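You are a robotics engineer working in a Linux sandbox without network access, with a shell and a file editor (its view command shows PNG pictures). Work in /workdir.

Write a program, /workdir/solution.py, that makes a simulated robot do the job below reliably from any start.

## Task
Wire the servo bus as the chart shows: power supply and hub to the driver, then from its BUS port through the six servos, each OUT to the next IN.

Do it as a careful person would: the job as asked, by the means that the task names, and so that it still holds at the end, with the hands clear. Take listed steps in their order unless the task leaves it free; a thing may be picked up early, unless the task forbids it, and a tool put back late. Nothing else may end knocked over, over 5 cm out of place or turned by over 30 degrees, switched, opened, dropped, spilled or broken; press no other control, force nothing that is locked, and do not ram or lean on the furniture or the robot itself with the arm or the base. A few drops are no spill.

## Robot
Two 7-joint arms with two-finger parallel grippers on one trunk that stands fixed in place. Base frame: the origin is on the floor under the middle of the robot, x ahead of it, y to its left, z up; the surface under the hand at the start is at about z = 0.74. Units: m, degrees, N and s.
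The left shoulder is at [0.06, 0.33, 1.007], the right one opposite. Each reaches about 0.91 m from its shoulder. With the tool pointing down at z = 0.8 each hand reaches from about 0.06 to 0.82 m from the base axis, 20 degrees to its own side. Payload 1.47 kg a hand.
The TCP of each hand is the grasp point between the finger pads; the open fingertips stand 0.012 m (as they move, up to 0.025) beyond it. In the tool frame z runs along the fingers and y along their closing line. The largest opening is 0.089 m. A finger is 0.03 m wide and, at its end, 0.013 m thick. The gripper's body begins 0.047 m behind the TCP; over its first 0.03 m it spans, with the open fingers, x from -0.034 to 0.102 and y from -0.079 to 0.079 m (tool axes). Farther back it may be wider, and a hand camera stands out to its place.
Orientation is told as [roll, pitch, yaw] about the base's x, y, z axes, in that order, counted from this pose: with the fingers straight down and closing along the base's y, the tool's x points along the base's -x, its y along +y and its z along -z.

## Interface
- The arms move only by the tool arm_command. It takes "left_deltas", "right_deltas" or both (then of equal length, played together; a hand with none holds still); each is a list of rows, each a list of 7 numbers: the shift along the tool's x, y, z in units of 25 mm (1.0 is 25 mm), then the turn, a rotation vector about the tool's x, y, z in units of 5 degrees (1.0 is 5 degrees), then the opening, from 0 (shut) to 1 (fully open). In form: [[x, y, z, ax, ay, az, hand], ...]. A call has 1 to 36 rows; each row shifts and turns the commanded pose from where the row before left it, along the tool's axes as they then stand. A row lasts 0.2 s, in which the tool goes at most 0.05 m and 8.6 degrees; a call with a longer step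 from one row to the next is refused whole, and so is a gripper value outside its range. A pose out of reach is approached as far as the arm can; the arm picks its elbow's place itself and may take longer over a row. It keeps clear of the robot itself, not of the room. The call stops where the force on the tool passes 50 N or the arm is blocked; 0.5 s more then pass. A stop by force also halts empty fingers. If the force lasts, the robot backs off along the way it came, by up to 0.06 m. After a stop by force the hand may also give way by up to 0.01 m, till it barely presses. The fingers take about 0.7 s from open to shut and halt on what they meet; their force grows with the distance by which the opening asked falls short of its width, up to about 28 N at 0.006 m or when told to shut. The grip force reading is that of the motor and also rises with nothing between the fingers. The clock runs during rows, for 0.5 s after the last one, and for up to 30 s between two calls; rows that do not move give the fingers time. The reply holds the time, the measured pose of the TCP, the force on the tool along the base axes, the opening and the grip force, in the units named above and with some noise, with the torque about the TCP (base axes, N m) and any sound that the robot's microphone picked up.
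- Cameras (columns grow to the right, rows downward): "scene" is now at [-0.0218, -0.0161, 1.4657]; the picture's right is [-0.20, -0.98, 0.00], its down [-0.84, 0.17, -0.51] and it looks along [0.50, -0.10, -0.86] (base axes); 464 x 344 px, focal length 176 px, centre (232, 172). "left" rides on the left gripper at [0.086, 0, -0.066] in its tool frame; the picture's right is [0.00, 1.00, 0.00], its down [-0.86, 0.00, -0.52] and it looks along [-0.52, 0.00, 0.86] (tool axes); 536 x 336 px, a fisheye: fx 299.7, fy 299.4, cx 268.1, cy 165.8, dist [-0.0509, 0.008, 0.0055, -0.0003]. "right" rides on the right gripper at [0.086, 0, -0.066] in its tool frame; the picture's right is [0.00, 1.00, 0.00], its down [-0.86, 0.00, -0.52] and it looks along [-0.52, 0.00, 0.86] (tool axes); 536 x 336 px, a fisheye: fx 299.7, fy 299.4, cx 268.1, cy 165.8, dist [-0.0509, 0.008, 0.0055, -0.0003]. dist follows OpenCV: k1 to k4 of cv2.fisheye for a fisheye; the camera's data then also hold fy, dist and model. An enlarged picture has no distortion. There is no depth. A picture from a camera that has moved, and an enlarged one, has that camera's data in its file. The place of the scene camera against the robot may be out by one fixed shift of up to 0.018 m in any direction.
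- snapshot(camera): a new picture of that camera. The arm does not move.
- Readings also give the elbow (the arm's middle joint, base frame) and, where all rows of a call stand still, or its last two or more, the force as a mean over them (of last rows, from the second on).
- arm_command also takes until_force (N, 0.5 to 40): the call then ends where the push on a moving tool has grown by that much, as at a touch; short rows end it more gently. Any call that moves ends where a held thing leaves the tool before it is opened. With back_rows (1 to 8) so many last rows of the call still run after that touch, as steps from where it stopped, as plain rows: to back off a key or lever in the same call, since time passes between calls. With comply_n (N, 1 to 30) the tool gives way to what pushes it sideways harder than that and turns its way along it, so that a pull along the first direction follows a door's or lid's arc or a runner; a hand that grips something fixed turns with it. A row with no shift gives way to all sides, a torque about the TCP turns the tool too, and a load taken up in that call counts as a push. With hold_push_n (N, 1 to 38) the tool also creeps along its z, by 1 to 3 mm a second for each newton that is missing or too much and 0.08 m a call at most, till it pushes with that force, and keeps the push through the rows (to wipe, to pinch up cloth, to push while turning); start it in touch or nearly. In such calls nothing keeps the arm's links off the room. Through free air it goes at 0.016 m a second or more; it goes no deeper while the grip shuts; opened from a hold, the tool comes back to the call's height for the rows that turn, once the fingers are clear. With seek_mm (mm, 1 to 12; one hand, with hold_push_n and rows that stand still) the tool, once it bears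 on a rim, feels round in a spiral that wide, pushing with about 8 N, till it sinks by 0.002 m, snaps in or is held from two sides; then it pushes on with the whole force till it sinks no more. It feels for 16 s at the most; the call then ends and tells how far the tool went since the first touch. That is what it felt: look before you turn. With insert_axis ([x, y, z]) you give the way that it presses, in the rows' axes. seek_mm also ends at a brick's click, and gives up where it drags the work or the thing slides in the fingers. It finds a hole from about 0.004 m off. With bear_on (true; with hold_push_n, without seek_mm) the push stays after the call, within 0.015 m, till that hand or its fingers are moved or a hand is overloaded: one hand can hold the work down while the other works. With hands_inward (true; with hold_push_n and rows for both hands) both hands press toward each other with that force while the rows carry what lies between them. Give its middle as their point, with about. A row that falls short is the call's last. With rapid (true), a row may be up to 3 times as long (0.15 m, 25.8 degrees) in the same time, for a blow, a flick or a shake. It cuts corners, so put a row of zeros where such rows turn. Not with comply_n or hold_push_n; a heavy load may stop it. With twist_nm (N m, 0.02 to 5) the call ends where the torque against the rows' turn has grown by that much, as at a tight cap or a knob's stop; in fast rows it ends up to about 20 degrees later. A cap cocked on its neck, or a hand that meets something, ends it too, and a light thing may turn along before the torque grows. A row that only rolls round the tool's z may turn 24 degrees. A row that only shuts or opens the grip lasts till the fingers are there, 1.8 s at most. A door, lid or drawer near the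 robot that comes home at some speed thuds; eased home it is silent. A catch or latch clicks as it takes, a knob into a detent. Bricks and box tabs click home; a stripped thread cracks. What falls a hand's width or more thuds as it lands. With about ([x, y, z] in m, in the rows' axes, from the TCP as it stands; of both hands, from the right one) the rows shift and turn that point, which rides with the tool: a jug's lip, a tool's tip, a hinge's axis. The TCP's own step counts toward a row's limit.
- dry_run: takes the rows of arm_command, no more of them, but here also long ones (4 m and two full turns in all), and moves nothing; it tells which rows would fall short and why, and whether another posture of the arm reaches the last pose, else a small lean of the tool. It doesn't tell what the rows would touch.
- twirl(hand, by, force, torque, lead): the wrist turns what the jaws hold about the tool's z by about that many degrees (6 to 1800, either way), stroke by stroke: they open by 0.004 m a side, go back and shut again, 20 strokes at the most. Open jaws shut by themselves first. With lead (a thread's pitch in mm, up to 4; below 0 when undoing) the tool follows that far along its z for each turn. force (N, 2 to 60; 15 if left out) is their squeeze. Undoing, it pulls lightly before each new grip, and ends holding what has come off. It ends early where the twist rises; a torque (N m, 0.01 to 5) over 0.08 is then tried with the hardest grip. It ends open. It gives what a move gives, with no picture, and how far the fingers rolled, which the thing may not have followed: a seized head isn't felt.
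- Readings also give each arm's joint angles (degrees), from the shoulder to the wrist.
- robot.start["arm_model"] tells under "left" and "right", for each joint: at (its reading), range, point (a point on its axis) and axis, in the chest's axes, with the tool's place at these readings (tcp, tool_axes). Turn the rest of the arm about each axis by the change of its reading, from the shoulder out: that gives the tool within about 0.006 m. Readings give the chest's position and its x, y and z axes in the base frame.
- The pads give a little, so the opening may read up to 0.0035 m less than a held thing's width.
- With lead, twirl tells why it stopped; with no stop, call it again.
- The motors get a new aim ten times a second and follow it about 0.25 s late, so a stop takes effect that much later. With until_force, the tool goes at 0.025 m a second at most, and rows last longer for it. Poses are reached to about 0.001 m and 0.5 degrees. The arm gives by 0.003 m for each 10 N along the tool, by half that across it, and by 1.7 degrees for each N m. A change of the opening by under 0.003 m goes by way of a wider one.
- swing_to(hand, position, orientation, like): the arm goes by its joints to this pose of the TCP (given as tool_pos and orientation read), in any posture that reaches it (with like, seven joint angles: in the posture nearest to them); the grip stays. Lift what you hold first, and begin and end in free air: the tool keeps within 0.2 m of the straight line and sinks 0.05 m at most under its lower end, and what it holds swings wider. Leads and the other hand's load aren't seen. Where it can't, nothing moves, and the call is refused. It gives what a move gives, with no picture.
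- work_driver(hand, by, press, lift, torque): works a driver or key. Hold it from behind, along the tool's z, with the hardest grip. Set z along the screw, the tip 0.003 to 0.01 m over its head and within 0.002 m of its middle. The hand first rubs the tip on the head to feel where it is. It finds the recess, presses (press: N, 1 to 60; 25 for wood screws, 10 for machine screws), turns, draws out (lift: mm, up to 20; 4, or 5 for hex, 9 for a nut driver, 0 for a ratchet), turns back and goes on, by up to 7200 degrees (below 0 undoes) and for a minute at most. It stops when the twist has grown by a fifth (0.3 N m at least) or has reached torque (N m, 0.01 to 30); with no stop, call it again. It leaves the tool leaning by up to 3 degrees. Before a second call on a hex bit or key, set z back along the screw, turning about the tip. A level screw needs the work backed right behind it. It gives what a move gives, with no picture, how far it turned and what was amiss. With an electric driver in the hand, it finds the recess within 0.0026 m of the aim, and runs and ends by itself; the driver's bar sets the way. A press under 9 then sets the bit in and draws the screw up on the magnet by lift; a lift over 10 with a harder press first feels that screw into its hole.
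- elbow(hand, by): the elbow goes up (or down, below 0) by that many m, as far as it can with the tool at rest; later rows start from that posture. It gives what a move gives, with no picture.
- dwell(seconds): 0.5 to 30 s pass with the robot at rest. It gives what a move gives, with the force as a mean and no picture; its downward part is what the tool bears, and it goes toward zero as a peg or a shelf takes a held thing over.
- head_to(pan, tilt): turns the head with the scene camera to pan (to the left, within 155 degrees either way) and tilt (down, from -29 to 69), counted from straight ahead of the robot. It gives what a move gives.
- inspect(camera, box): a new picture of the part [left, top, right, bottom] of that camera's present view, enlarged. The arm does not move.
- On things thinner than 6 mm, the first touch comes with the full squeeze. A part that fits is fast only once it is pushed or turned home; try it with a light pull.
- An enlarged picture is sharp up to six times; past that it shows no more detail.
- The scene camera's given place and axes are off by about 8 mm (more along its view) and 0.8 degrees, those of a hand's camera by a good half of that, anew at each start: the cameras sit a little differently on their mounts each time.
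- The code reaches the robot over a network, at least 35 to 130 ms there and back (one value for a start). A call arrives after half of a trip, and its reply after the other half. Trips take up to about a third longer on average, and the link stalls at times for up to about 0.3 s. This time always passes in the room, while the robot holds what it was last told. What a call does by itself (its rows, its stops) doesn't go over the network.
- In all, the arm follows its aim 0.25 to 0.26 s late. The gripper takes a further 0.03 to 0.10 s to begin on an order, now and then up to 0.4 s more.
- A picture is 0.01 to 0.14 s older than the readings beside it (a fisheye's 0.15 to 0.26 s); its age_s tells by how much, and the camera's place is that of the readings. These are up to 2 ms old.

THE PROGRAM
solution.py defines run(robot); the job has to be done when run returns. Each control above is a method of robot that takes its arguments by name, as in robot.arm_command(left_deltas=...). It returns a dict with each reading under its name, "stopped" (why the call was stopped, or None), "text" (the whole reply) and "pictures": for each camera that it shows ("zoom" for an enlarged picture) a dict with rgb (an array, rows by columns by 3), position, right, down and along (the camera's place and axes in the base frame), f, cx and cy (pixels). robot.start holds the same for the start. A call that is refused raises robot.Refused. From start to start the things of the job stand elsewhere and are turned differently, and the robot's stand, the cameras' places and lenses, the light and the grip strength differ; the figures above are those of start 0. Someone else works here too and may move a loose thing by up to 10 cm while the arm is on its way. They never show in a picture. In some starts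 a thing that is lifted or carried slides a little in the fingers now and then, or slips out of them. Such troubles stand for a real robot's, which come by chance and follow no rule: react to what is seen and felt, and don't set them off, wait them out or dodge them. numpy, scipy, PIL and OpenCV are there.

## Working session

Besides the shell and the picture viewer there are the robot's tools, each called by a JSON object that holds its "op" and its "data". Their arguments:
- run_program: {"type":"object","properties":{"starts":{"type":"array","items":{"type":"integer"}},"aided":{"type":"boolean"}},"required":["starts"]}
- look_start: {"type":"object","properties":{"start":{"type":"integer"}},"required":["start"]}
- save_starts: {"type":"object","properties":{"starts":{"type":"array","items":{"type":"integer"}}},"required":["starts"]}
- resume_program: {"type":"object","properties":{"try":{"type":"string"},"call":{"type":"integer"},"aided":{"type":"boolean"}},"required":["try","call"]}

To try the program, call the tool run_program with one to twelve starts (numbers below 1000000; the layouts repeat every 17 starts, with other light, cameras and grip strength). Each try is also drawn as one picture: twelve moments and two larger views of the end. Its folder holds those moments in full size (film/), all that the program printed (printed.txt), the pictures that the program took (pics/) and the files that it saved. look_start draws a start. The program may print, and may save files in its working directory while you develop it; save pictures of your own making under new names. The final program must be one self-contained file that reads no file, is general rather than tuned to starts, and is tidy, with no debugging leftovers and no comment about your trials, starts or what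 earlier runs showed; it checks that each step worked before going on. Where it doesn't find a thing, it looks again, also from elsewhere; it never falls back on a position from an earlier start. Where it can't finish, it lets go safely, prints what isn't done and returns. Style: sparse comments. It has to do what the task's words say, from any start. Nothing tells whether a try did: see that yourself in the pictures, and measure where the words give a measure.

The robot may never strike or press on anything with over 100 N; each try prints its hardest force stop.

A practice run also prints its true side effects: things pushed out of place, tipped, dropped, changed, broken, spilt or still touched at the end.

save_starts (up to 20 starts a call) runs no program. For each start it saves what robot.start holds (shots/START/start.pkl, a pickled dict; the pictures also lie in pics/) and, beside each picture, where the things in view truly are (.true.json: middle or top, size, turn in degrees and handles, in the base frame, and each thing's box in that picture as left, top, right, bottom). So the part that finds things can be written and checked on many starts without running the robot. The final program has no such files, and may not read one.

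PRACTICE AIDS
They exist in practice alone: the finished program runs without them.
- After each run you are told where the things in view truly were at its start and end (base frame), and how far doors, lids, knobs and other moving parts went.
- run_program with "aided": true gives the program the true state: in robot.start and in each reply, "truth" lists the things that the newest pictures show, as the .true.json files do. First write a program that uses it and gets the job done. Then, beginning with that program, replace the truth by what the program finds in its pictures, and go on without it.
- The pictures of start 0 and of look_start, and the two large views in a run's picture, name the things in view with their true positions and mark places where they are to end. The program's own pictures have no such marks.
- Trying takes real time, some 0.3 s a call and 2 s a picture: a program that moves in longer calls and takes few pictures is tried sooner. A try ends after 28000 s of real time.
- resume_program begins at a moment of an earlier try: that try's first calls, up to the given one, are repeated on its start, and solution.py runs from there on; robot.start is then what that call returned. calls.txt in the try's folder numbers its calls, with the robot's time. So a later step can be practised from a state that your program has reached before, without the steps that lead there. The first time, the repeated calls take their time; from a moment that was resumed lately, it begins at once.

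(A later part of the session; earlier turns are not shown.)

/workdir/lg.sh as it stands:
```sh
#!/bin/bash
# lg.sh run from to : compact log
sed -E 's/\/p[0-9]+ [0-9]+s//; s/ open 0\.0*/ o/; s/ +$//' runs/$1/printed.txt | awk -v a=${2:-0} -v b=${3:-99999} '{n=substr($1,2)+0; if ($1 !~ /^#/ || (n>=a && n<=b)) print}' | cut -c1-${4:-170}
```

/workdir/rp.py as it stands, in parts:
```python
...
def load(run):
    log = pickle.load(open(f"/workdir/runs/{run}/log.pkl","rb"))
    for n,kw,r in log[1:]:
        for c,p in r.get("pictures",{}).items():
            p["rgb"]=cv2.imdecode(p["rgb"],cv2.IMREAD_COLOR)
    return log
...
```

View /workdir/tmp/m.jpg

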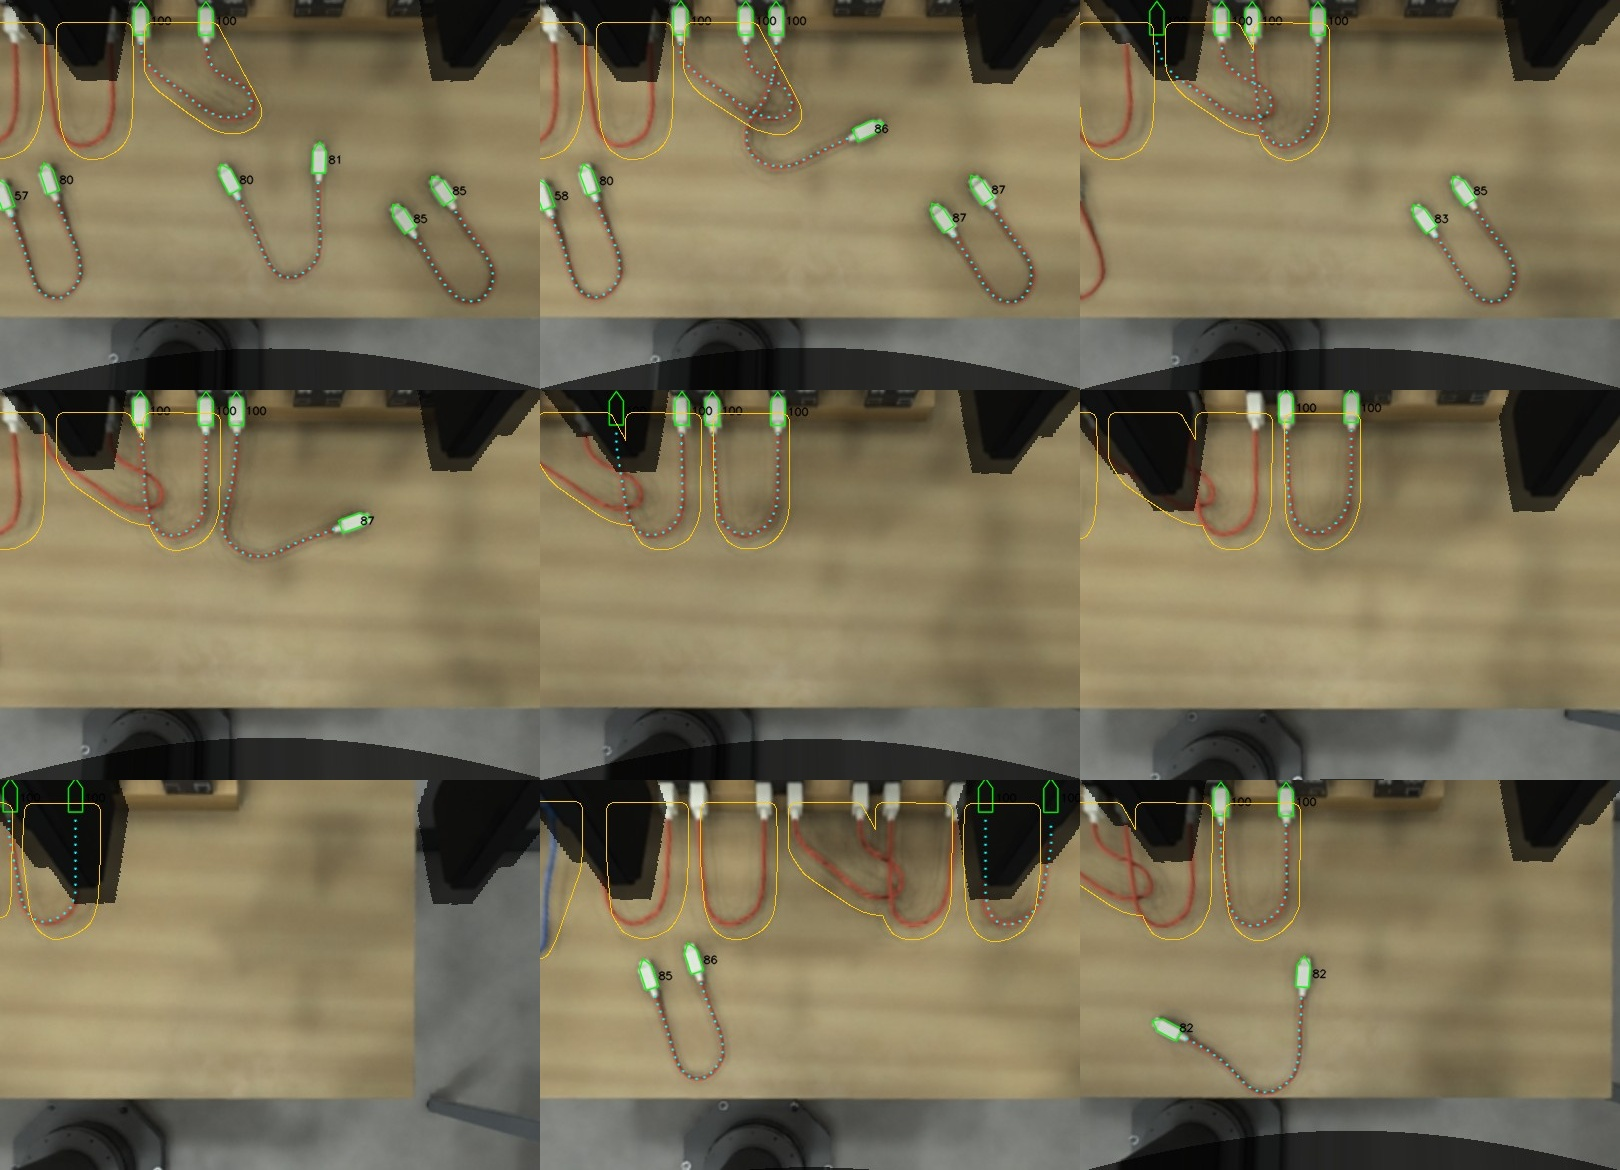

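```bash
cd /workdir; python3 - <<'E'
import pickle, numpy as np
log=pickle.load(open("runs/031_start155/log.pkl","rb")); k=0
for n,kw,r in log[1:]:
    if "refused" in r: continue
    k+=1
    s=r.get("stopped")
    if s and "as much as was asked" not in s: print(k,n,{a:b for a,b in kw.items() if "deltas" not in a},s[:200])
    if "left_ft_force" in r and kw.get("until_force")!=15:
        f=max(np.linalg.norm(r[h+"_ft_force"]) for h in ("left","right"))
        if f>8: print("F",k,n,round(f,1))
E
python3 st.py 031
```

```text
96 arm_command {} stopped in row 2 (left hand): the force on the tool passed its limit at 50 N (the readings are from after the stop); the commanded pose is now the measured one
267 arm_command {'until_force': 4} stopped in row 13 (right hand): the held thing left the tool; the commanded pose is now the measured one
031_start146  | 
031_start148  | 
031_start149 #599 seat servo 1 IN gap 0.7 yaw -7 s 0.90; #611 seat servo 1 IN gap 0.6 yaw -6 s 0.94; #621 seat servo 1 IN gap 0.8 yaw -6 s 0.95; #634 d[-5.2, -2.4, -4.9] dt -2 s 0.37; #711 seat servo 1 OUT gap 1.7 yaw 8 s 0.97 | 
031_start153 #126 push [11.7, 0.1, -2.4]; #260 push [9.9, 0.5, -2.4] | 
031_start154 #148 push [12.0, 0.2, -2.3]; #351 push [10.0, 0.3, -2.2]; #404 push [9.8, 0.2, -2.2]; #440 push [9.4, 0.5, -2.2]; #525 push [10.0, 0.2, -2.4] | 
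031_start155  | 
031_start156 #507 seat supply OUT gap 2.2 yaw 1 s 0.78 | 
031_start158  | 
031_start160  | 
031_start168 #111 push [11.6, 0.3, -2.2] | 
031_start169  | 
031_start185  | 
```

```bash
cd /workdir && ls && ls runs | tail -15 && ./lg.sh 031_start155 85 100 260
```

```text
bm.py
build.sh
col.py
cr.sh
cw.sh
endv.py
ev.sh
ev2.sh
final.sh
fm.py
geo1.py
geo2.py
geo3.py
geo4.py
geo5.py
geo6.py
j7.py
kin0.py
lg.sh
lib0.py
mk.sh
mkres.py
mont.py
off.py
ortho0.py
pics
rp.py
runs
shots
showlog.py
solution.py
src
st.py
start0
sub.py
t1.py
t10.py
t11.py
t12.py
t13.py
t14.py
t15.py
t16.py
t17.py
t18.py
t19.py
t2.py
t20.py
t21.py
t22.py
t23.py
t24.py
t25.py
t26.py
t27.py
t28.py
t29.py
t3.py
t30.py
t31.py
t32.py
t33.py
t4.py
t5.py
t6.py
t7.py
t8.py
t9.py
tmp
viz.py
030_start142
030_start143
030_start151
031_start146
031_start148
031_start149
031_start153
031_start154
031_start155
031_start156
031_start158
031_start160
031_start168
031_start169
031_start185
#86 left at [0.4828 0.1275 0.8424] [0.1 -0.1 7.9] off [-2.6 -2.9 1.8] F [0.34 -0.3 -0.41] o254
#87 close [494.2 132.8 746.6] 8 0.9524 fit [-0.2158 -0.1265 -0.7968] [0.6353 -0.6621 -0.3207] 0.8864 covered 0 beside 0.5611
#88 left at [0.4863 0.1308 0.8332] [0.1 -0.1 7.9] off [-0.7 -0.9 0.6] F [-0.3 -0.3 -0.7] o229
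#89 left at [0.4881 0.1314 0.7814] [0.2 0 7.4] off [1.1 -0.3 -1.2] F [0 0.5 -0.3] o229
#90 left at [0.489 0.1319 0.7689] [0.1 0 7.4] off [2 0.2 0.3] F [0.11 -0.02 -0.26] o229
#91 left grip 0 -> 13.1 27.4 F [-0.17 -0.03 0]
#92 left at [0.4845 0.133 0.7689] [0.1 -0.1 7.4] off [1.3 1.2 0.2] F [0.79 -0.3 2.2] o129
#94 left at [0.4478 -0.0239 0.7873] [-0.1 3.2 0] off [0.2 0.7 -0.6] F [-0.3 1 -0.2] o129
#95 left at [0.449 -0.0246 0.7718] [-0.2 3.2 0] off [1.4 0 1.9] F [-0.2 0.8 0.8] o129 stopped in row 5 (left hand): the force on the tool changed by as much as was asked; the commanded pose now lies on the row's line, as far along as the tool got
#96 left grip 16.9 -> 17.1 0.1 F [0.29 0.3 2.35]
#97 left at [0.4495 -0.0251 0.8509] [-0.2 3.2 0] off [0.5 -0.5 0.3] F [-0.06 0.2 -0.03] o17
#98 left at [0.3589 0.3998 1.099] [-0.2 -0.2 -9.9] off [-1.1 -0.2 -0.9] F [0.15 0.56 0.35] o884
#99 rewound left 1 [39.2 -42.4 -33.3 123.3 -21.7 93.8 -158.2]
```

```bash
cd /workdir && wc -l src/*.py && cat src/e_job.py
```

```text
   264 src/a_base.py
   129 src/b_rail.py
   333 src/c_vision.py
   251 src/d_layout.py
    72 src/dev.py
   744 src/e_job.py
    29 src/stress.py
    37 src/z_cross.py
    31 src/z_crowd.py
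     9 src/z_dry.py
    25 src/z_front.py
    36 src/z_geo.py
    19 src/z_resume.py
    33 src/z_survey.py
  2012 total


HOVER = 0.10
STAND_OFF = 0.010
LOW_CARRY = 0.024
HIGH_CARRY = PORT_HEIGHT + 0.02
CROSS_LIMIT = 0.22


def demands(hand, stops):
    """How far these poses take the hand across the middle, and its least and greatest turn outward."""
    turns = [SIDE[hand] * np.degrees(np.arctan2(-R[1, 0], -R[0, 0])) for _, R in stops]
    return max(-SIDE[hand] * p[1] for p, _ in stops), min(turns), max(turns)


def effort(hand, stops):
    across, least, _ = demands(hand, stops)
    return int(across > 0.1) + int(across > 0.15) + int(least < -50)


def grasp_pose(plug, pitch, tips):
    """The tool's pose round a plug, with the pads just behind the body's front and their lowest corner at height `tips`."""
    s, c = np.sin(np.radians(-pitch)), np.cos(np.radians(pitch))
    heading = euler(0, 0, plug.yaw)
    p = plug.p + heading[:, 0] * (0.008 - FINGER_REACH * s - 0.015 * c)
    p[2] = tips + FINGER_REACH * c + 0.015 * abs(s)
    return p, tool_axes(0, pitch, plug.yaw)


class Hold:
    """How a plug sits in the tool frame."""

    def __init__(self, plug, pose):
        self.kind, self.p, self.R = plug.kind, pose[1].T @ (plug.p - pose[0]), pose[1].T @ plug.R

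    def plug(self, pose):
        return Plug(self.kind, pose[0] + pose[1] @ self.p, pose[1] @ self.R)

    @property
    def nose_free(self):
        """Whether the fingers stay behind the body's front, so that the plug can go into a port."""
        return ([-0.015, 0, FINGER_REACH] - self.p) @ self.R[:, 0] < BODY_LENGTH / 2

    def pose(self, tip, yaw=0.0):
        """The tool's pose that puts the level plug's tip there."""
        pitch = np.clip(-Plug(self.kind, self.p, DOWN @ self.R).tilt, -30, 3)
        R = tool_axes(0, pitch, yaw)
        return tip - self.plug((np.zeros(3), R)).tip, R


class Job:
    def __init__(self, robot):
        self.rig, self.rail, self.bench, self.active = Rig(robot), None, None, None
        self.view, self.earlier, self.misses, self.untaken = None, [], [], None
        self.sounds_known = self.uncrossings = self.searches = 0

    # Moving about

    def rest(self, hand, wound=1):
        return np.array([0.36, 0.40 * SIDE[hand], 1.10]), tool_axes(yaw=10 * wound * SIDE[hand])

    def wound(self, hand):
        return 1 if self.rig.state[hand + "_joint angles"][6] < 0 else -1

    def route(self, hand, p, R):
        """Up, across and down."""
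        (here, axes), level = self.rig.aim[hand], self.rail.table + HOVER
        stops = [(np.r_[here[:2], level], axes)] if here[2] < level - 0.002 else []
        return stops + ([(np.r_[p[:2], level], R)] if p[2] < level - 0.002 else []) + [(p, R)]

    def park(self, hand):
        joint = self.rig.state[hand + "_joint angles"][6]
        yaw = self.rig.state[hand + "_orientation"][2]
        wound = self.wound(hand) if abs(joint) > 90 or abs(yaw) < 30 else np.sign(yaw * SIDE[hand])
        if not self.go(hand, *self.rest(hand, wound)):
            self.rig.move(hand, *self.rest(hand, wound), until_force=8)
        if self.active == hand:
            self.active = None

    def use(self, hand):
        if self.active not in (None, hand):
            self.park(self.active)
        self.active = hand

    def rewind(self, hand, wound):
        self.park(hand)
        self.active = hand
        p, _ = self.rest(hand)
        try:
            self.rig.call("swing_to", hand=hand, position=p.tolist(), orientation=[0, 0, 10 * wound * SIDE[hand]], like=POSTURES[wound])
        except self.rig.robot.Refused:
            return
        self.rig.aim[hand] = self.rig.pose(hand)
        note("rewound", hand, wound, self.rig.state[hand + "_joint angles"])  #dbg

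    def ready(self, hand, stops):
        """Whether the hand can go through these poses and up again, if need be from another posture."""
        across, least, most = demands(hand, stops)
        if across > CROSS_LIMIT:
            return False
        self.use(hand)
        contorted = (np.abs(self.rig.state[hand + "_joint angles"][:3]) > [150, 75, 150]).any()
        suited = not contorted and (least > -50 if self.wound(hand) > 0 else least < -30)
        p, R = stops[-1]
        rise = (np.r_[p[:2], max(p[2], self.rail.table + HOVER + 0.01)], R)
        postures = [-1, 1] if least < -50 else [1] if most > 40 else [1, -1]
        for wound in [None, *postures] if suited else postures:
            if wound:
                self.rewind(hand, wound)
            if self.rig.reaches(hand, [*self.route(hand, *stops[0]), *stops[1:], rise]):
                return True
        return False

    def go(self, hand, p, R, **options):
        return self.rig.follow({hand: self.route(hand, p, R)}, **options)

    def hands_for(self, y):
        first = self.active if self.active and SIDE[self.active] * y > -0.04 else "left" if y > 0 else "right"
        return sorted(HANDS, key=lambda h: h != first)

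    # Finding the rail

    def driver_guesses(self):
        """Rough places of the driver, from each camera and then with the head turned."""
        for camera in ("scene", *HANDS):
            yield find_driver(self.rig.snapshot(camera))
        for pan, tilt in ((0, 50), (25, 50), (-25, 50), (0, 35), (0, 65)):
            self.rig.call("head_to", pan=pan, tilt=tilt)
            yield find_driver(self.rig.snapshot("scene"))

    def close_in(self, guess):
        """Looks down on the driver till it lies where it is expected, and then at its ports."""
        for _ in range(3):
            self.rail = Rail(self.rig, guess)
            guess = find_driver(self.overview(guess[1], "left").picture)
            note("guess", self.rail.origin * 1000, "->", None if guess is None else guess * 1000)  #dbg
            if guess is None:
                return False
            if np.linalg.norm(guess - self.rail.origin) < 0.03:
                self.rail = Rail(self.rig, guess)
                return self.calibrate("left", "driver USB", 95)
        return False

    def find_rail(self):
        rig = self.rig
        rig.width = dict.fromkeys(HANDS, FULL_OPEN)
        rig.follow({h: [self.rest(h, self.wound(h))] for h in HANDS})
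        for guess in self.driver_guesses():
            if guess is not None:
                if self.close_in(guess):
                    break
                self.park("left")
        else:
            raise Trouble("the driver was not found")
        self.feel_table("left")
        name = min((n for n in PORTS if n.startswith("servo")), key=lambda n: abs(self.rail.port(n)[1] + 0.2))
        if not (self.calibrate("right", name, 60) or self.calibrate("right", name, 80)):
            raise Trouble("the servos' ports were not found")
        self.bench = Bench(self.rail)

    def calibrate(self, hand, name, half):
        """Looks at one device's ports from several sides; goes close only once they were seen."""
        rig, rail, seen = self.rig, self.rail, 0
        views = [(-20, 0, -0.08, 0.10, 0.028), (-35, 25, -0.07, 0.08, 0.018), (-30, -20, -0.07, 0.08, 0.012),
                 (-3, -15, -0.055, 0.09, 0.012), (-8, 30, -0.06, 0.09, 0.008), (-20, 0, -0.055, 0.04, 0.005)]
        for index, (pitch, yaw, x, z, span) in enumerate(views):
            if seen < index - 2:
                return False
            names = rail.group(name)
            target = np.mean([rail.port(n) for n in names], 0)
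            poses = [(target - R @ [x, 0, z], R) for R in (tool_axes(0, pitch, k * yaw * SIDE[hand]) for k in (1, 0.5, 0, -0.6))]
            self.use(hand)
            pose = next((pose for pose in poses if rig.reaches(hand, [pose])), None)
            if pose is None and not seen and self.ready(hand, poses[:1]):
                pose = poses[0]
            if pose and rig.move(hand, *pose, settle=5):
                seen += rail.observe(hand, rig.zoom(hand, target, half), names, span if seen else 0.028)
        return seen >= 4

    def feel_table(self, hand):
        rig, rail = self.rig, self.rail
        board = self.overview(rail.port("hub USB")[1], hand)
        room = cv2.distanceTransform(((board.clutter < 0.5) & board.on_table).astype(np.uint8), cv2.DIST_L2, 3) * board.res
        score = np.minimum(room, 0.05) - 0.1 * np.linalg.norm((board.grid - rail.port("hub USB") + 0.12 * AHEAD)[..., :2], axis=-1)
        score[board.grid[..., 0] > rail.origin[0] - 0.07] = -1
        spot = board.grid[np.unravel_index(score.argmax(), score.shape)]
        rig.width[hand] = 0.015
        above = (np.r_[spot[:2], rail.table + FINGER_REACH + 0.012], tool_axes())
        if self.ready(hand, [above]) and self.go(hand, *above, settle=4):
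            if not rig.shift(hand, -0.02 * UP, step=0.001, until_force=3):
                level = rig.pose(hand)[0][2] - FINGER_REACH + 0.0001 * max(rig.force(hand)[2], 0)
                note("table", level, rail.table)  #dbg
                if abs(level - rail.table) < 0.0035:
                    rail.felt = level
                    rail.fit()

    # Looking at the leads

    def overview(self, y, hand=None, back=0.0):
        rig, rail = self.rig, self.rail
        for hand in 2 * ([hand] if hand else self.hands_for(y)):
            rig.width[hand] = FULL_OPEN
            for pitch, aside in ((16, 0), (12, 0), (8, 0.02), (4, 0.04), (0, 0.07), (-4, 0.1)):
                R = tool_axes(0, pitch, 0)
                eye = np.array([rail.origin[0] - 0.215 - back - 0.004 * (16 - pitch), y + aside * SIDE[hand], rail.table + 0.355])
                p = eye - R @ rig.lens[hand][1]
                if rig.stretch(hand, p, R) < FULL_STRETCH:
                    break
            if self.ready(hand, [(p, R)]) and self.go(hand, p, R, settle=3):
                face = rail.origin[0]
                return Board(rig.snapshot(hand), rail, [face - 0.36, y - 0.27], [face + 0.03, y + 0.27], 0.001, rig.fingers(hand))
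        raise Trouble("no hand gets a view of the leads")

    def survey(self, link, y=None, back=0.0):
        """Looks at the leads before this link's ports, or elsewhere along the rail; traces the link before it too."""
        links = LINKS[max(LINKS.index(link) - 1, 0):LINKS.index(link) + 2]
        view = Survey(self.bench, self.overview(self.bench.middle(link) if y is None else y, back=back), links, self.earlier)
        self.earlier = view.loose
        if self.untaken:
            view.recount(self.untaken)
        return view

    # Handling a plug

    def carry_route(self, start, hold, goal, height):
        level = self.rail.table + height
        p, R = hold.pose(goal.tip, goal.yaw)
        return [(start[0] + UP * (level - hold.plug(start).p[2]), start[1]), (p + UP * (level - goal.tip[2]), R), (p, R)]

    def before_port(self, name):
        plug = self.bench.in_port(name)
        return Plug(plug.kind, plug.p - (NOSES[plug.kind][0] + STAND_OFF) * AHEAD, plug.R, port=name)

    def plan(self, plug, goal):
        """A hand and a pitch with which the plug can be taken and brought to the goal."""
        rig, rail, options = self.rig, self.rail, []
        for hand in self.hands_for((plug.p[1] + 2 * goal.p[1]) / 3):
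            for pitch in (0, -4, -8, -12, -16):
                p, R = grasp_pose(plug, pitch, plug.p[2] - 0.003)
                hold = Hold(plug, (p, R))
                stops = [(np.r_[p[:2], rail.table + HOVER], R), (p, R), *self.carry_route((p, R), hold, goal, HIGH_CARRY)]
                if goal.port:
                    stops.append(hold.pose(rail.port(goal.port) + 0.012 * AHEAD))
                clearance = min(rail.clearance(*s, BODIES[plug.kind][0] + 0.009) for s in stops[:3])
                if max(rig.stretch(hand, *s) for s in stops) < FULL_STRETCH and clearance > 0.0005:
                    options.append((hand, pitch, stops))
                    break
        options.sort(key=lambda o: (self.misses.count((o[0], goal.port)), effort(o[0], o[2]) + (o[1] < -8)))
        return next(((hand, pitch) for hand, pitch, stops in options if self.ready(hand, stops)), None)

    def close_look(self, hand, plug):
        rig = self.rig
        picture = rig.zoom(hand, plug.p, 75)
        board = Board(picture, self.rail, plug.p - 0.055, plug.p + 0.055, 0.0004, rig.fingers(hand))
        found = board.match(plug.kind, board.maps_without(plug.kind), plug.p, 0.01, plug.yaw + np.arange(-16, 17, 4))
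        fitted = refine(picture, found, [0.0015, 0.001, 0.0015, 6, 6, 3])
        note("close", found.p * 1000, found.yaw, found.score, "fit", (fitted.p - found.p) * 1000, np.degrees(rotvec_of(found.R.T @ fitted.R)), fitted.score, "covered", covered(picture, fitted), "beside", board.beside(fitted))  #dbg
        debug_fit(picture, fitted)  #dbg
        return (fitted, board) if found.score > 0.5 else (None, board)

    def land(self, hand, p, R, slack):
        """Lowers the fingers to a pose, or to within `slack` of it."""
        rig, above = self.rig, p + 0.014 * UP
        if rig.aim[hand][0][2] < above[2] + 0.01 or rig.move(hand, above, R, step=0.005, settle=0, until_force=3.5):
            rig.move(hand, p, R, step=0.002, until_force=3.5)
        off = rig.pose(hand)[0] - p
        landed = np.linalg.norm(off[:2]) < 0.005 and off[2] < slack
        if landed and rig.state["stopped"]:
            rig.shift(hand, 0.001 * UP)
        return landed

    def come_down(self, hand, p, R, slack):
        self.rig.move(hand, np.r_[p[:2], self.rail.table + HOVER - 0.008], R, settle=1)
        return self.land(hand, p, R, slack)

    def shove(self, hand, plug, p, R, slack, landings, short):
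        """Lands further back or ahead and slides up to the plug, or to `short` ahead of it, shoving aside what lies by it.
        Returns the plug as it then lies, if enough of it is between the fingers."""
        rig, ahead = self.rig, euler(0, 0, plug.yaw)[:, 0]
        for offset in landings:
            q = p + offset * ahead
            if self.rail.clearance(q, R, rig.width[hand]) > 0.002:
                note("LAND", (q - p) @ ahead)  #dbg
                above = rig.aim[hand][0] + 0.01 * UP
                rig.follow({hand: [(above, R), (np.r_[q[:2], above[2]], R)]}, step=0.005, settle=0, until_force=4)
                if self.land(hand, q, R, slack):
                    break
        else:
            return None
        past = np.clip(offset, 0, short)
        for _ in range(3):
            if not rig.move(hand, np.r_[(p + past * ahead)[:2], rig.aim[hand][0][2]], R, step=0.004, settle=3, until_force=4):
                return None
            picture = rig.zoom(hand, plug.point(-0.006), 75)
            seen = max((refine(picture, Plug(plug.kind, plug.point(x), plug.R), [0.001, 0.002, 0.002, 2, 2, 4], flanks=0.0)
                        for x in np.arange(-0.02, 0.011, 0.005)), key=lambda fit: fit.score)
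            moved = ahead @ (picture.at_height(picture.project(seen.p), plug.p[2]) - plug.p)
< truncated lines 313-461 >
...ase(self, hand):
        """Gives way to a cable that pulls at the hand."""
        rig = self.rig
        for _ in range(3):
            pull = rig.force(hand) * [1, 1, 0]
            p, R = rig.pose(hand)
            p = p + 0.012 * unit(pull)
            if np.linalg.norm(pull) < 1.5 or self.rail.clearance(p, R, rig.opening(hand)) < 0.012:
                break
            note("EASE", pull)  #dbg
            rig.move(hand, p, R, step=0.005, settle=3, until_force=3)

    def withdraw(self, hand):
        """A little back and then straight up, so that no cable stays hooked on a finger."""
        rig, level = self.rig, self.rail.table + HOVER + 0.01
        p, R = rig.pose(hand)
        if p[2] < level - 0.015 and self.rail.clearance(p, R, rig.opening(hand)) < 0.01:
            rig.move(hand, p - 0.003 * AHEAD, step=0.003, settle=1)
        for _ in range(4):
            p = rig.aim[hand][0]
            if p[2] > level - 0.015 or rig.move(hand, np.r_[p[:2], level], step=0.005, until_force=4):
                break
            if rig.state["stopped"]:
                note("HOOKED")  #dbg
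                self.ease(hand)
                if rig.pose(hand)[0][2] > self.rail.table + PORT_HEIGHT + FINGER_REACH + 0.01:
                    rig.grip(hand, 0.008)

    def tow(self, view, plug):
        """Pinches the plug's cable where there is room and draws the plug clear along the table."""
        rig, rail = self.rig, self.rail
        for piece, pull in view.towing_moves(plug)[:8]:
            options = []
            for hand, pitch in itertools.product(self.hands_for(piece.p[1]), (0, -10)):
                p, R = grasp_pose(piece, pitch, rail.table)
                stops = [(np.r_[p[:2], rail.table + 0.075], R), (p, R), (p + 0.003 * UP, R), (p + np.r_[pull, 0.003], R)]
                if max(rig.stretch(hand, *s) for s in stops) < FULL_STRETCH and min(rail.clearance(*s, 0.016) for s in stops) > 0.001:
                    options.append((hand, stops))
            for hand, stops in sorted(options, key=lambda o: effort(*o)):
                if self.ready(hand, stops):
                    note("=== tow", plug.p * 1000, plug.yaw, "at", piece.p * 1000, piece.yaw, "by", pull * 1000)  #dbg
                    self.bench.tried.append(piece)
                    self.drag(hand, stops)
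                    return True
        return False

    def drag(self, hand, stops):
        rig, (above, (p, R), *way) = self.rig, stops
        rig.width[hand] = 0.016
        if self.go(hand, *above, settle=2):
            rig.move(hand, p - 0.002 * UP, R, step=0.004, until_force=3)
        if np.linalg.norm(rig.pose(hand)[0] - p) < 0.005:
            rig.grip(hand, 0.0)
            if 0.001 < rig.opening(hand) < 0.009 and not rig.follow({hand: way}, step=0.005, until_force=3):
                rig.shift(hand, 0.015 * unit(way[0][0] - rig.aim[hand][0]), step=0.005, until_force=3)
            rig.grip(hand, 0.014)
        self.withdraw(hand)

    def bring(self, view, plug, goal):
        """Takes the plug to a spot or into a port. One that cannot be taken is towed clear instead."""
        bench, tries = self.bench, self.bench.tries(plug)
        note("=== plug", plug.p * 1000, plug.yaw, "->", goal.port or goal.p * 1000, "trapped", view.trapped(plug), "tries", tries)  #dbg
        for other in view.loose:
            if np.linalg.norm(other.p - plug.p) < 0.025 and bench.tries(other) < tries and not view.trapped(other):
                return self.bring(view, other, view.free_spot(other))
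        towing = tries % 3 != 2 if view.trapped(plug) else tries % 2
        if not (towing and self.tow(view, plug)):
            for place in () if bench.blocked(plug) else view.stages(plug, goal):
                plan = self.plan(plug, place)
                if plan:
                    if place is not goal: note("=== stage", place.p * 1000, place.yaw)  #dbg
                    self.pick_and_place(view, plug, place, *plan)
                    break
            else:
                if not towing:
                    self.tow(view, plug)
        bench.tried.append(plug)

    def pick_and_place(self, view, plug, goal, hand, pitch):
        hold = self.take(hand, view, plug, pitch, plug.crossed and not goal.port)
        self.untaken = None if hold else plug
        if not hold: note("FAIL take")  #dbg
        if hold and goal.port and not hold.nose_free:
            note("=== front grip")  #dbg
            goal = view.free_spot(plug)
        if hold and not goal.port:
            way = np.linspace(plug.p, goal.p, 20)
            self.put_down(hand, hold, goal, LOW_CARRY if view.board.read(view.wired, way, 1.0).min() > 0.03 else HIGH_CARRY)
        elif hold and self.carry(hand, hold, goal) and self.insert(hand, hold, goal.port):
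            self.bench.seated.add(goal.port)
            self.bench.tested.add(goal.port)
            self.let_go(hand)
        elif hold:
            note("FAIL insert")  #dbg
            self.misses.append((hand, goal.port))
            self.put_down(hand, hold, view.free_spot(plug))
        self.withdraw(hand)

    # Checking the plugs in their ports

    def look_at_seats(self, names):
        """The plug that sits in each of one device's ports, None for an empty port."""
        rig, rail, found = self.rig, self.rail, {}
        middle = np.mean([rail.port(n) for n in names], 0)
        for hand, pitch in itertools.product(self.hands_for(middle[1]), (0, -10, -20)):
            pose = (np.r_[middle[0] - 0.04, middle[1], rail.table + HOVER + 0.005], tool_axes(0, pitch, 0))
            if len(found) == len(names) or rig.stretch(hand, *pose) > FULL_STRETCH or not self.ready(hand, [pose]):
                continue
            rig.width[hand] = FULL_OPEN
            self.go(hand, *pose, settle=4)
            picture = rig.zoom(hand, middle - 0.015 * AHEAD, int(50 + 1800 * abs(rail.port(names[0])[1] - middle[1])))
            for name in set(names) - set(found):
                plug = plug_in_port(picture, self.bench.in_port(name))
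                rim = peak(rim_scores(picture, PORTS[name][0], rail.port(name), 0.002, 1e-4), 1e-4)[1]
                if plug:
                    plug.p = picture.at_height(picture.project(plug.point(0.011)), rail.port(name)[2]) - 0.011 * plug.R[:, 0]
                if plug and plug.score > 0.65 or rim > 0.5:
                    found[name] = plug if plug and plug.score > 0.65 else None
                note("seat", name, *(((self.bench.in_port(name).p - plug.p) * 1000, "yaw", plug.yaw, "tilt", plug.tilt, "score", plug.score) if plug else ()), "rim", rim)  #dbg
                debug_fit(picture, plug or self.bench.in_port(name), name)  #dbg
        return {n: found.get(n, self.bench.in_port(n)) for n in names}

    def grip_seated(self, plug):
        """Grips a plug in its port, the further back the more it sits askew."""
        place = Plug(plug.kind, plug.point(-0.018 * abs(plug.R[1, 0])), euler(0, 0, plug.yaw))
        plan = self.plan(place, self.before_port(plug.port))
        if not plan:
            return None, None
        hand, pitch = plan
        self.rig.width[hand] = BODIES[plug.kind][0] + 0.005
        p, R = grasp_pose(place, pitch, plug.p[2] - 0.002)
        self.go(hand, np.r_[p[:2], self.rail.table + HOVER], R)
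        hold = self.come_down(hand, p, R, 0.003) and self.clasp(hand, Plug(plug.kind, plug.p, place.R))
        if not hold:
            self.withdraw(hand)
        return hand, hold

    def lay_aside(self, hand, hold, name):
        plug = self.bench.in_port(name)
        self.bench.seated.discard(name)
        aside = 0.0 if any(name == link[0] for link in LINKS) else -0.03
        self.put_down(hand, hold, Plug(plug.kind, np.r_[plug.p[:2] + [-0.14, aside], self.rail.table + 0.006], plug.R))
        self.withdraw(hand)

    def reseat(self, plug):
        note("=== reseat", plug.port)  #dbg
        port = self.rail.port(plug.port)
        hand, hold = self.grip_seated(plug)
        if not hold:
            return
        out = np.clip(self.depth(hand, hold, port), 0.001, 0.006)
        self.rig.move(hand, *hold.pose(port + (NOSES[plug.kind][0] - out) * AHEAD), step=0.001, until_force=10)
        if not (self.push_home(hand, hold, port, seek=False) or self.stands_pull(hand, hold, port)):
            self.back_out(hand, hold, port)
            if not self.insert(hand, hold, plug.port):
                return self.lay_aside(hand, hold, plug.port)
        self.let_go(hand)
        self.withdraw(hand)
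        self.bench.tested.add(plug.port)

    def check_seats(self):
        """Looks at every plug that was seated; pushes loose ones home, and forgets those that are gone."""
        bench = self.bench
        if self.rig.heard("pop", self.sounds_known):
            bench.tested.clear()
        self.sounds_known = len(self.rig.sounds)
        groups = {tuple(n for n in self.rail.group(name) if n in bench.seated) for name in bench.seated}
        for names in sorted(groups, key=lambda g: -PORTS[g[0]][1]):
            for _ in range(3):
                plugs = self.look_at_seats(names)
                bench.seated -= {n for n in names if not plugs[n]}
                loose = [p for p in plugs.values() if p and not bench.home(p)]
                for plug in loose:
                    self.reseat(plug)
                names = [p.port for p in loose if p.port in bench.seated]
                if not names:
                    break

    # Wiring

    def confirm(self, link):
        """Follows the cable from one of the link's ports to the other. A plug of the wrong lead is pulled out again."""
        bench, against = self.bench, 0
        after = LINKS[min(LINKS.index(link) + 1, len(LINKS) - 1)]
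        middle = bench.middle(link)
        for y, back in (((middle + 2 * bench.middle(after)) / 3, 0), (middle + 0.06, 0.02), (middle - 0.06, -0.03)):
            self.view = self.survey(link, y, back)
            if self.view.joined(link):
                return True
            against += any(p.mate and p.doubt < 0.3 for p in map(self.view.fixed.get, link))
        note("=== unconfirmed", link, against)  #dbg
        return against < 2

    def clear(self, view, link, inside):
        """Moves a plug out of the link's way. Looks for its mate first, so as not to cross their cable."""
        _, plug, spot = min((view.clearing_move(p, link, inside) for p in inside), key=lambda move: move[0])
        if not plug.mate:
            closer = self.survey(link, plug.p[1])
            same = [p for p in closer.loose if p.kind == plug.kind and p.mate and np.linalg.norm(p.p - plug.p) < 0.008]
            note("=== second look", plug.p * 1000, len(same))  #dbg
            if same:
                view, (_, plug, spot) = closer, closer.clearing_move(same[0], link, same + closer.intruders(link))
        self.bring(view, plug, spot)

    def uncross(self, view, lead):
        """Takes one plug over to its own side; they take turns, as only the upper one comes free."""
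        self.uncrossings += 1
        plug = lead[self.uncrossings % 2]
        note("=== uncross", self.uncrossings)  #dbg
        self.bring(view, plug, view.free_spot(plug))

    def step(self, link, shuffling):
        """One move toward wiring this link."""
        bench, y = self.bench, self.bench.middle(link)
        if self.untaken:
            y = np.clip(y, self.untaken.p[1] - 0.12, self.untaken.p[1] + 0.12)
        view, self.view = self.view or self.survey(link, y), None
        lead = view.lead_for(link)
        inside = [p for p in view.intruders(link, lead or ()) if bench.tries(p) < 3 and (lead or p.kind != kind_of(link))]
        if inside and shuffling:
            return self.clear(view, link, inside)
        for aside in (0.06, -0.12, 0.28, -0.36, 0.52, -0.6, 0.76):
            y = bench.middle(link) + aside
            if not lead and bench.middle(LINKS[-1]) - 0.13 < y < bench.middle(LINKS[0]) + 0.2:
                view = self.survey(link, y, 0.04)
                lead = view.lead_for(link)
        if not lead:
            self.searches += 1
            if self.searches > 5:
                raise Trouble(f"no lead was found for {link[0]} to {link[1]}")
            return self.check_seats()
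        if len(lead) == 1:
            return self.bring(view, lead[0], self.before_port(next(n for n in link if n not in bench.seated)))
        stuck = [p for p in lead if view.trapped(p)]
        if stuck and shuffling:
            return self.bring(view, stuck[0], view.free_spot(stuck[0]))
        if lead[0].crossed and self.uncrossings < 6:
            return self.uncross(view, lead)
        first = view.first_plug(lead, link)
        if not first and shuffling:
            return self.bring(view, lead[1], view.staging_spot(lead[1], link))
        plug, name = first or (lead[0], link[0])
        self.bring(view, plug, self.before_port(name))

    def wire(self, link):
        bench, self.uncrossings, self.searches = self.bench, 0, 0
        for move in range(24):
            missing = [n for n in link if n not in bench.seated]
            self.step(link, shuffling=move < 12)
            if self.rig.heard("pop", self.sounds_known):
                self.check_seats()
            if link in bench.wired():
                if self.confirm(link):
                    return
                self.view = None
                hand, hold = self.grip_seated(bench.in_port(missing[0]))
                if hold:
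                    self.back_out(hand, hold, self.rail.port(missing[0]))
                    self.lay_aside(hand, hold, missing[0])
        raise Trouble(f"{link[0]} to {link[1]} could not be plugged in")

    def wire_all(self):
        for _ in range(len(LINKS) + 6):
            todo = [link for link in LINKS if link not in self.bench.wired()]
            if not todo:
                self.check_seats()
                if len(self.bench.wired()) == len(LINKS):
                    return
            else:
                if LINKS[LINKS.index(todo[0]):] != todo:
                    self.view = None
                self.wire(todo[0])

    def finish(self):
        """Sets down whatever is held and takes both hands away."""
        self.view = None
        for hand in sorted(HANDS, key=lambda h: h != self.active) if self.rail else ():
            if self.rig.width[hand] == 0:
                self.set_down(hand)
            self.withdraw(hand)
            self.park(hand)


def run(robot):
    job = Job(robot)
    for _ in range(2):
        try:
            if not job.bench:
                job.find_rail()
            job.wire_all()
            break
        except Exception as trouble:
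            note(_tb.format_exc())  #dbg
            print(f"Interrupted: {trouble}.")
        finally:
            job.finish()
    for link in LINKS:
        if not job.bench or link not in job.bench.wired():
            print(f"Not wired: {link[0]} to {link[1]}.")
```

```bash
cd /workdir && sed -n 300,470p src/e_job.py
```

```text
            p, plug = p + moved * ahead, Plug(plug.kind, plug.p + moved * ahead, plug.R)
            if seen.score < 0.68 or short or not 0.0015 < abs(moved) < 0.008:
                break
        return plug if seen.score > 0.68 and -0.008 < past - moved < 0.026 else None

    def clasp(self, hand, plug):
        """Shuts the fingers on the plug. Returns how it sits in the hand."""
        rig = self.rig
        rig.grip(hand, 0.0)
        if not self.holding(hand, plug.kind):
            rig.grip(hand, min(rig.opening(hand) + 0.006, 0.03))
            return None
        p, R = rig.pose(hand)
        level = Plug(plug.kind, plug.p - R[:, 1] * (R[:, 1] @ (plug.p - p)), euler(0, plug.tilt, rig.state[hand + "_orientation"][2]))
        return Hold(level, (p, R))

    def take(self, hand, view, plug, pitch, tangled):
        """Looks at a loose plug from close by and grips it, with no other cable between the fingers.
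        A tangled one may be gripped by its front end."""
        rig, rail = self.rig, self.rail
        rig.width[hand] = 0.026
        p, R = grasp_pose(plug, pitch, rail.table)
        if not self.go(hand, np.r_[p[:2], rail.table + HOVER], R, settle=3):
            return None
        plug, board = self.close_look(hand, plug)
        if plug is None or self.bench.blocked(plug):
            return None
        if (covered(board.picture, plug) > 0.03 or plug.score < 0.65) and self.bench.tries(plug) < 2:
            return None
        plug.R = plug.R @ euler(0, -2.5, 0)
        pitch += max(plug.tilt, -12) if plug.tilt < -6 else 0
        width, low = BODIES[plug.kind][0], grasp_pose(plug, pitch, rail.table + 0.003)
        gap = next((g for g in (0.005, 0.0035, 0.0025) if board.beside(plug, g) < 8 and rail.clearance(*low, width + 2 * g) > 0), None)
        rig.width[hand], tips = width + 2 * (gap or 0.0035), 0.003 if gap else 0.0048
        p, R = grasp_pose(plug, pitch, rail.table + tips)
        if not self.come_down(hand, p, R, 0.0075 - tips):
            plug = self.shove(hand, plug, p, R, 0.0075 - tips, view.landings(plug, board, tangled), 0.018 * tangled)
        hold = plug and self.clasp(hand, plug)
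        if hold and plug.tip[0] > rail.origin[0] - 0.014:
            rig.shift(hand, (rail.origin[0] - 0.016 - plug.tip[0]) * AHEAD, step=0.004, until_force=4)
        if hold and gap != 0.005:
            rig.shift(hand, 0.016 * UP, step=0.005, until_force=4)
            hold, good, _ = self.check_hold(hand, hold)
            if not good:
                self.set_down(hand)
                return None
        return hold

    def holding(self, hand, kind):
        return -0.0025 < self.rig.opening(hand) - BODIES[kind][0] < 0.0015

    def carry(self, hand, hold, goal, height=HIGH_CARRY):
        """Brings the plug to the goal, or until its cable catches on something."""
        rig = self.rig
        *across, last = self.carry_route(rig.aim[hand], hold, goal, height)
        if not rig.follow({hand: across}, step=0.005, settle=0, until_force=4):
            return False
        return rig.move(hand, *last, step=0.005, settle=3, until_force=4) or not goal.port

    def check_hold(self, hand, hold):
        """How the plug really sits in the hand, and whether it is held alone."""
        rig = self.rig
        expected = hold.plug(rig.pose(hand))
        picture = rig.zoom(hand, expected.point(0.005), 55)
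        plug = refine(picture, expected, [0.001, 0.001, 0.003, 0.5, 7, 0.5], flanks=0.0)
        note("hold", hold.p * 1000, "->", Hold(plug, rig.pose(hand)).p * 1000, "tilt", expected.tilt, plug.tilt, plug.score, "covered", covered(picture, plug))  #dbg
        debug_fit(picture, plug)  #dbg
        good = self.holding(hand, hold.kind) and plug.score > 0.55 and covered(picture, plug) < 0.08
        return Hold(plug, rig.pose(hand)), good, picture

    def depth(self, hand, hold, port):
        """How far the plug still is from the bottom of the port."""
        return NOSES[hold.kind][0] - (hold.plug(self.rig.pose(hand)).tip - port)[0]

    def push_home(self, hand, hold, port, seek):
        """Pushes the plug into the port. Returns whether it snapped."""
        rig, since = self.rig, len(self.rig.sounds)
        rig.shift(hand, (self.depth(hand, hold, port) + 0.012) * AHEAD, step=0.002, until_force=15)
        note("pushed", (hold.plug(rig.pose(hand)).tip - port) * 1000, "of", NOSES[hold.kind][0] * 1000)  #dbg
        if not rig.heard("snap", since) and (seek or self.depth(hand, hold, port) < 0.004):
            rig.call("arm_command", **{hand + "_deltas": [[0.0] * 7] * 3}, hold_push_n=16, seek_mm=4,
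                     insert_axis=(rig.pose(hand)[1].T @ AHEAD).tolist())
            rig.aim[hand] = rig.pose(hand)
            note("sought", (hold.plug(rig.pose(hand)).tip - port) * 1000, rig.state["stopped"])  #dbg
        return rig.heard("snap", since)

    def stands_pull(self, hand, hold, port):
        rig, since = self.rig, len(self.rig.sounds)
        if self.depth(hand, hold, port) > 0.0015:
            return False
        rig.move(hand, rig.pose(hand)[0] - 0.006 * AHEAD, step=0.0005, until_force=5)
        note("pulled", self.depth(hand, hold, port) * 1000, rig.state["stopped"])  #dbg
        return bool(rig.state["stopped"]) and self.depth(hand, hold, port) < 0.0015 and not rig.heard("pop", since)

    def back_out(self, hand, hold, port):
        way = NOSES[hold.kind][0] - self.depth(hand, hold, port) + STAND_OFF
        self.rig.shift(hand, -way * AHEAD, step=0.003, settle=3, until_force=25)

    def sight(self, hand, hold, name):
        """How the plug sits in the hand, None if badly, and where the port's rim is. Steps back if the plug hides the rim."""
        port = self.rail.port(name)
        for look in range(3):
            if look:
                self.rig.shift(hand, -0.005 * AHEAD, step=0.005, settle=3, until_force=8)
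            hold, good, picture = self.check_hold(hand, hold)
            offset, sure = peak(rim_scores(picture, hold.kind, port, 0.0035, 1e-4), 1e-4)
            note("rim", offset * 1000, sure)  #dbg
            if sure > 0.45 or not good:
                return hold if good else None, port + offset
        return hold, port

    def insert(self, hand, hold, name):
        """Brings the plug from before its port home."""
        rig = self.rig
        for attempt in range(3):
            hold, port = self.sight(hand, hold, name)
            if not hold:
                break
            p, R = hold.pose(port - 0.004 * AHEAD)
            rig.move(hand, p + 0.5 * (rig.aim[hand][0] - rig.pose(hand)[0]), R, step=0.004, settle=1, until_force=8)
            if self.push_home(hand, hold, port, seek=attempt > 0) or attempt == 2 and self.stands_pull(hand, hold, port):
                return True
            self.back_out(hand, hold, port)
            rig.move(hand, *hold.pose(port - STAND_OFF * AHEAD), step=0.005, settle=3, until_force=8)
        return False

    def let_go(self, hand):
        """Opens a little, and further if the plug turns and stays pinched."""
        rig = self.rig
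        for _ in range(4):
            rig.grip(hand, min(rig.opening(hand) + 0.004, FULL_OPEN))
            if rig.opening(hand) < rig.width[hand] + 0.0015:
                break

    def set_down(self, hand):
        rig = self.rig
        rig.move(hand, np.r_[rig.aim[hand][0][:2], self.rail.table + FINGER_REACH + 0.003], step=0.005, until_force=4)
        self.let_go(hand)

    def put_down(self, hand, hold, goal, height=HIGH_CARRY):
        rig = self.rig
        if rig.opening(hand) > 0.006 and not self.carry(hand, hold, goal, height) and rig.opening(hand) > 0.006:
            self.ease(hand)
            return self.set_down(hand)
        self.let_go(hand)

    def ease(self, hand):
        """Gives way to a cable that pulls at the hand."""
        rig = self.rig
        for _ in range(3):
            pull = rig.force(hand) * [1, 1, 0]
            p, R = rig.pose(hand)
            p = p + 0.012 * unit(pull)
            if np.linalg.norm(pull) < 1.5 or self.rail.clearance(p, R, rig.opening(hand)) < 0.012:
                break
            note("EASE", pull)  #dbg
            rig.move(hand, p, R, step=0.005, settle=3, until_force=3)

    def withdraw(self, hand):
        """A little back and then straight up, so that no cable stays hooked on a finger."""
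        rig, level = self.rig, self.rail.table + HOVER + 0.01
        p, R = rig.pose(hand)
        if p[2] < level - 0.015 and self.rail.clearance(p, R, rig.opening(hand)) < 0.01:
            rig.move(hand, p - 0.003 * AHEAD, step=0.003, settle=1)
        for _ in range(4):
            p = rig.aim[hand][0]
            if p[2] > level - 0.015 or rig.move(hand, np.r_[p[:2], level], step=0.005, until_force=4):
                break
            if rig.state["stopped"]:
                note("HOOKED")  #dbg
                self.ease(hand)
```

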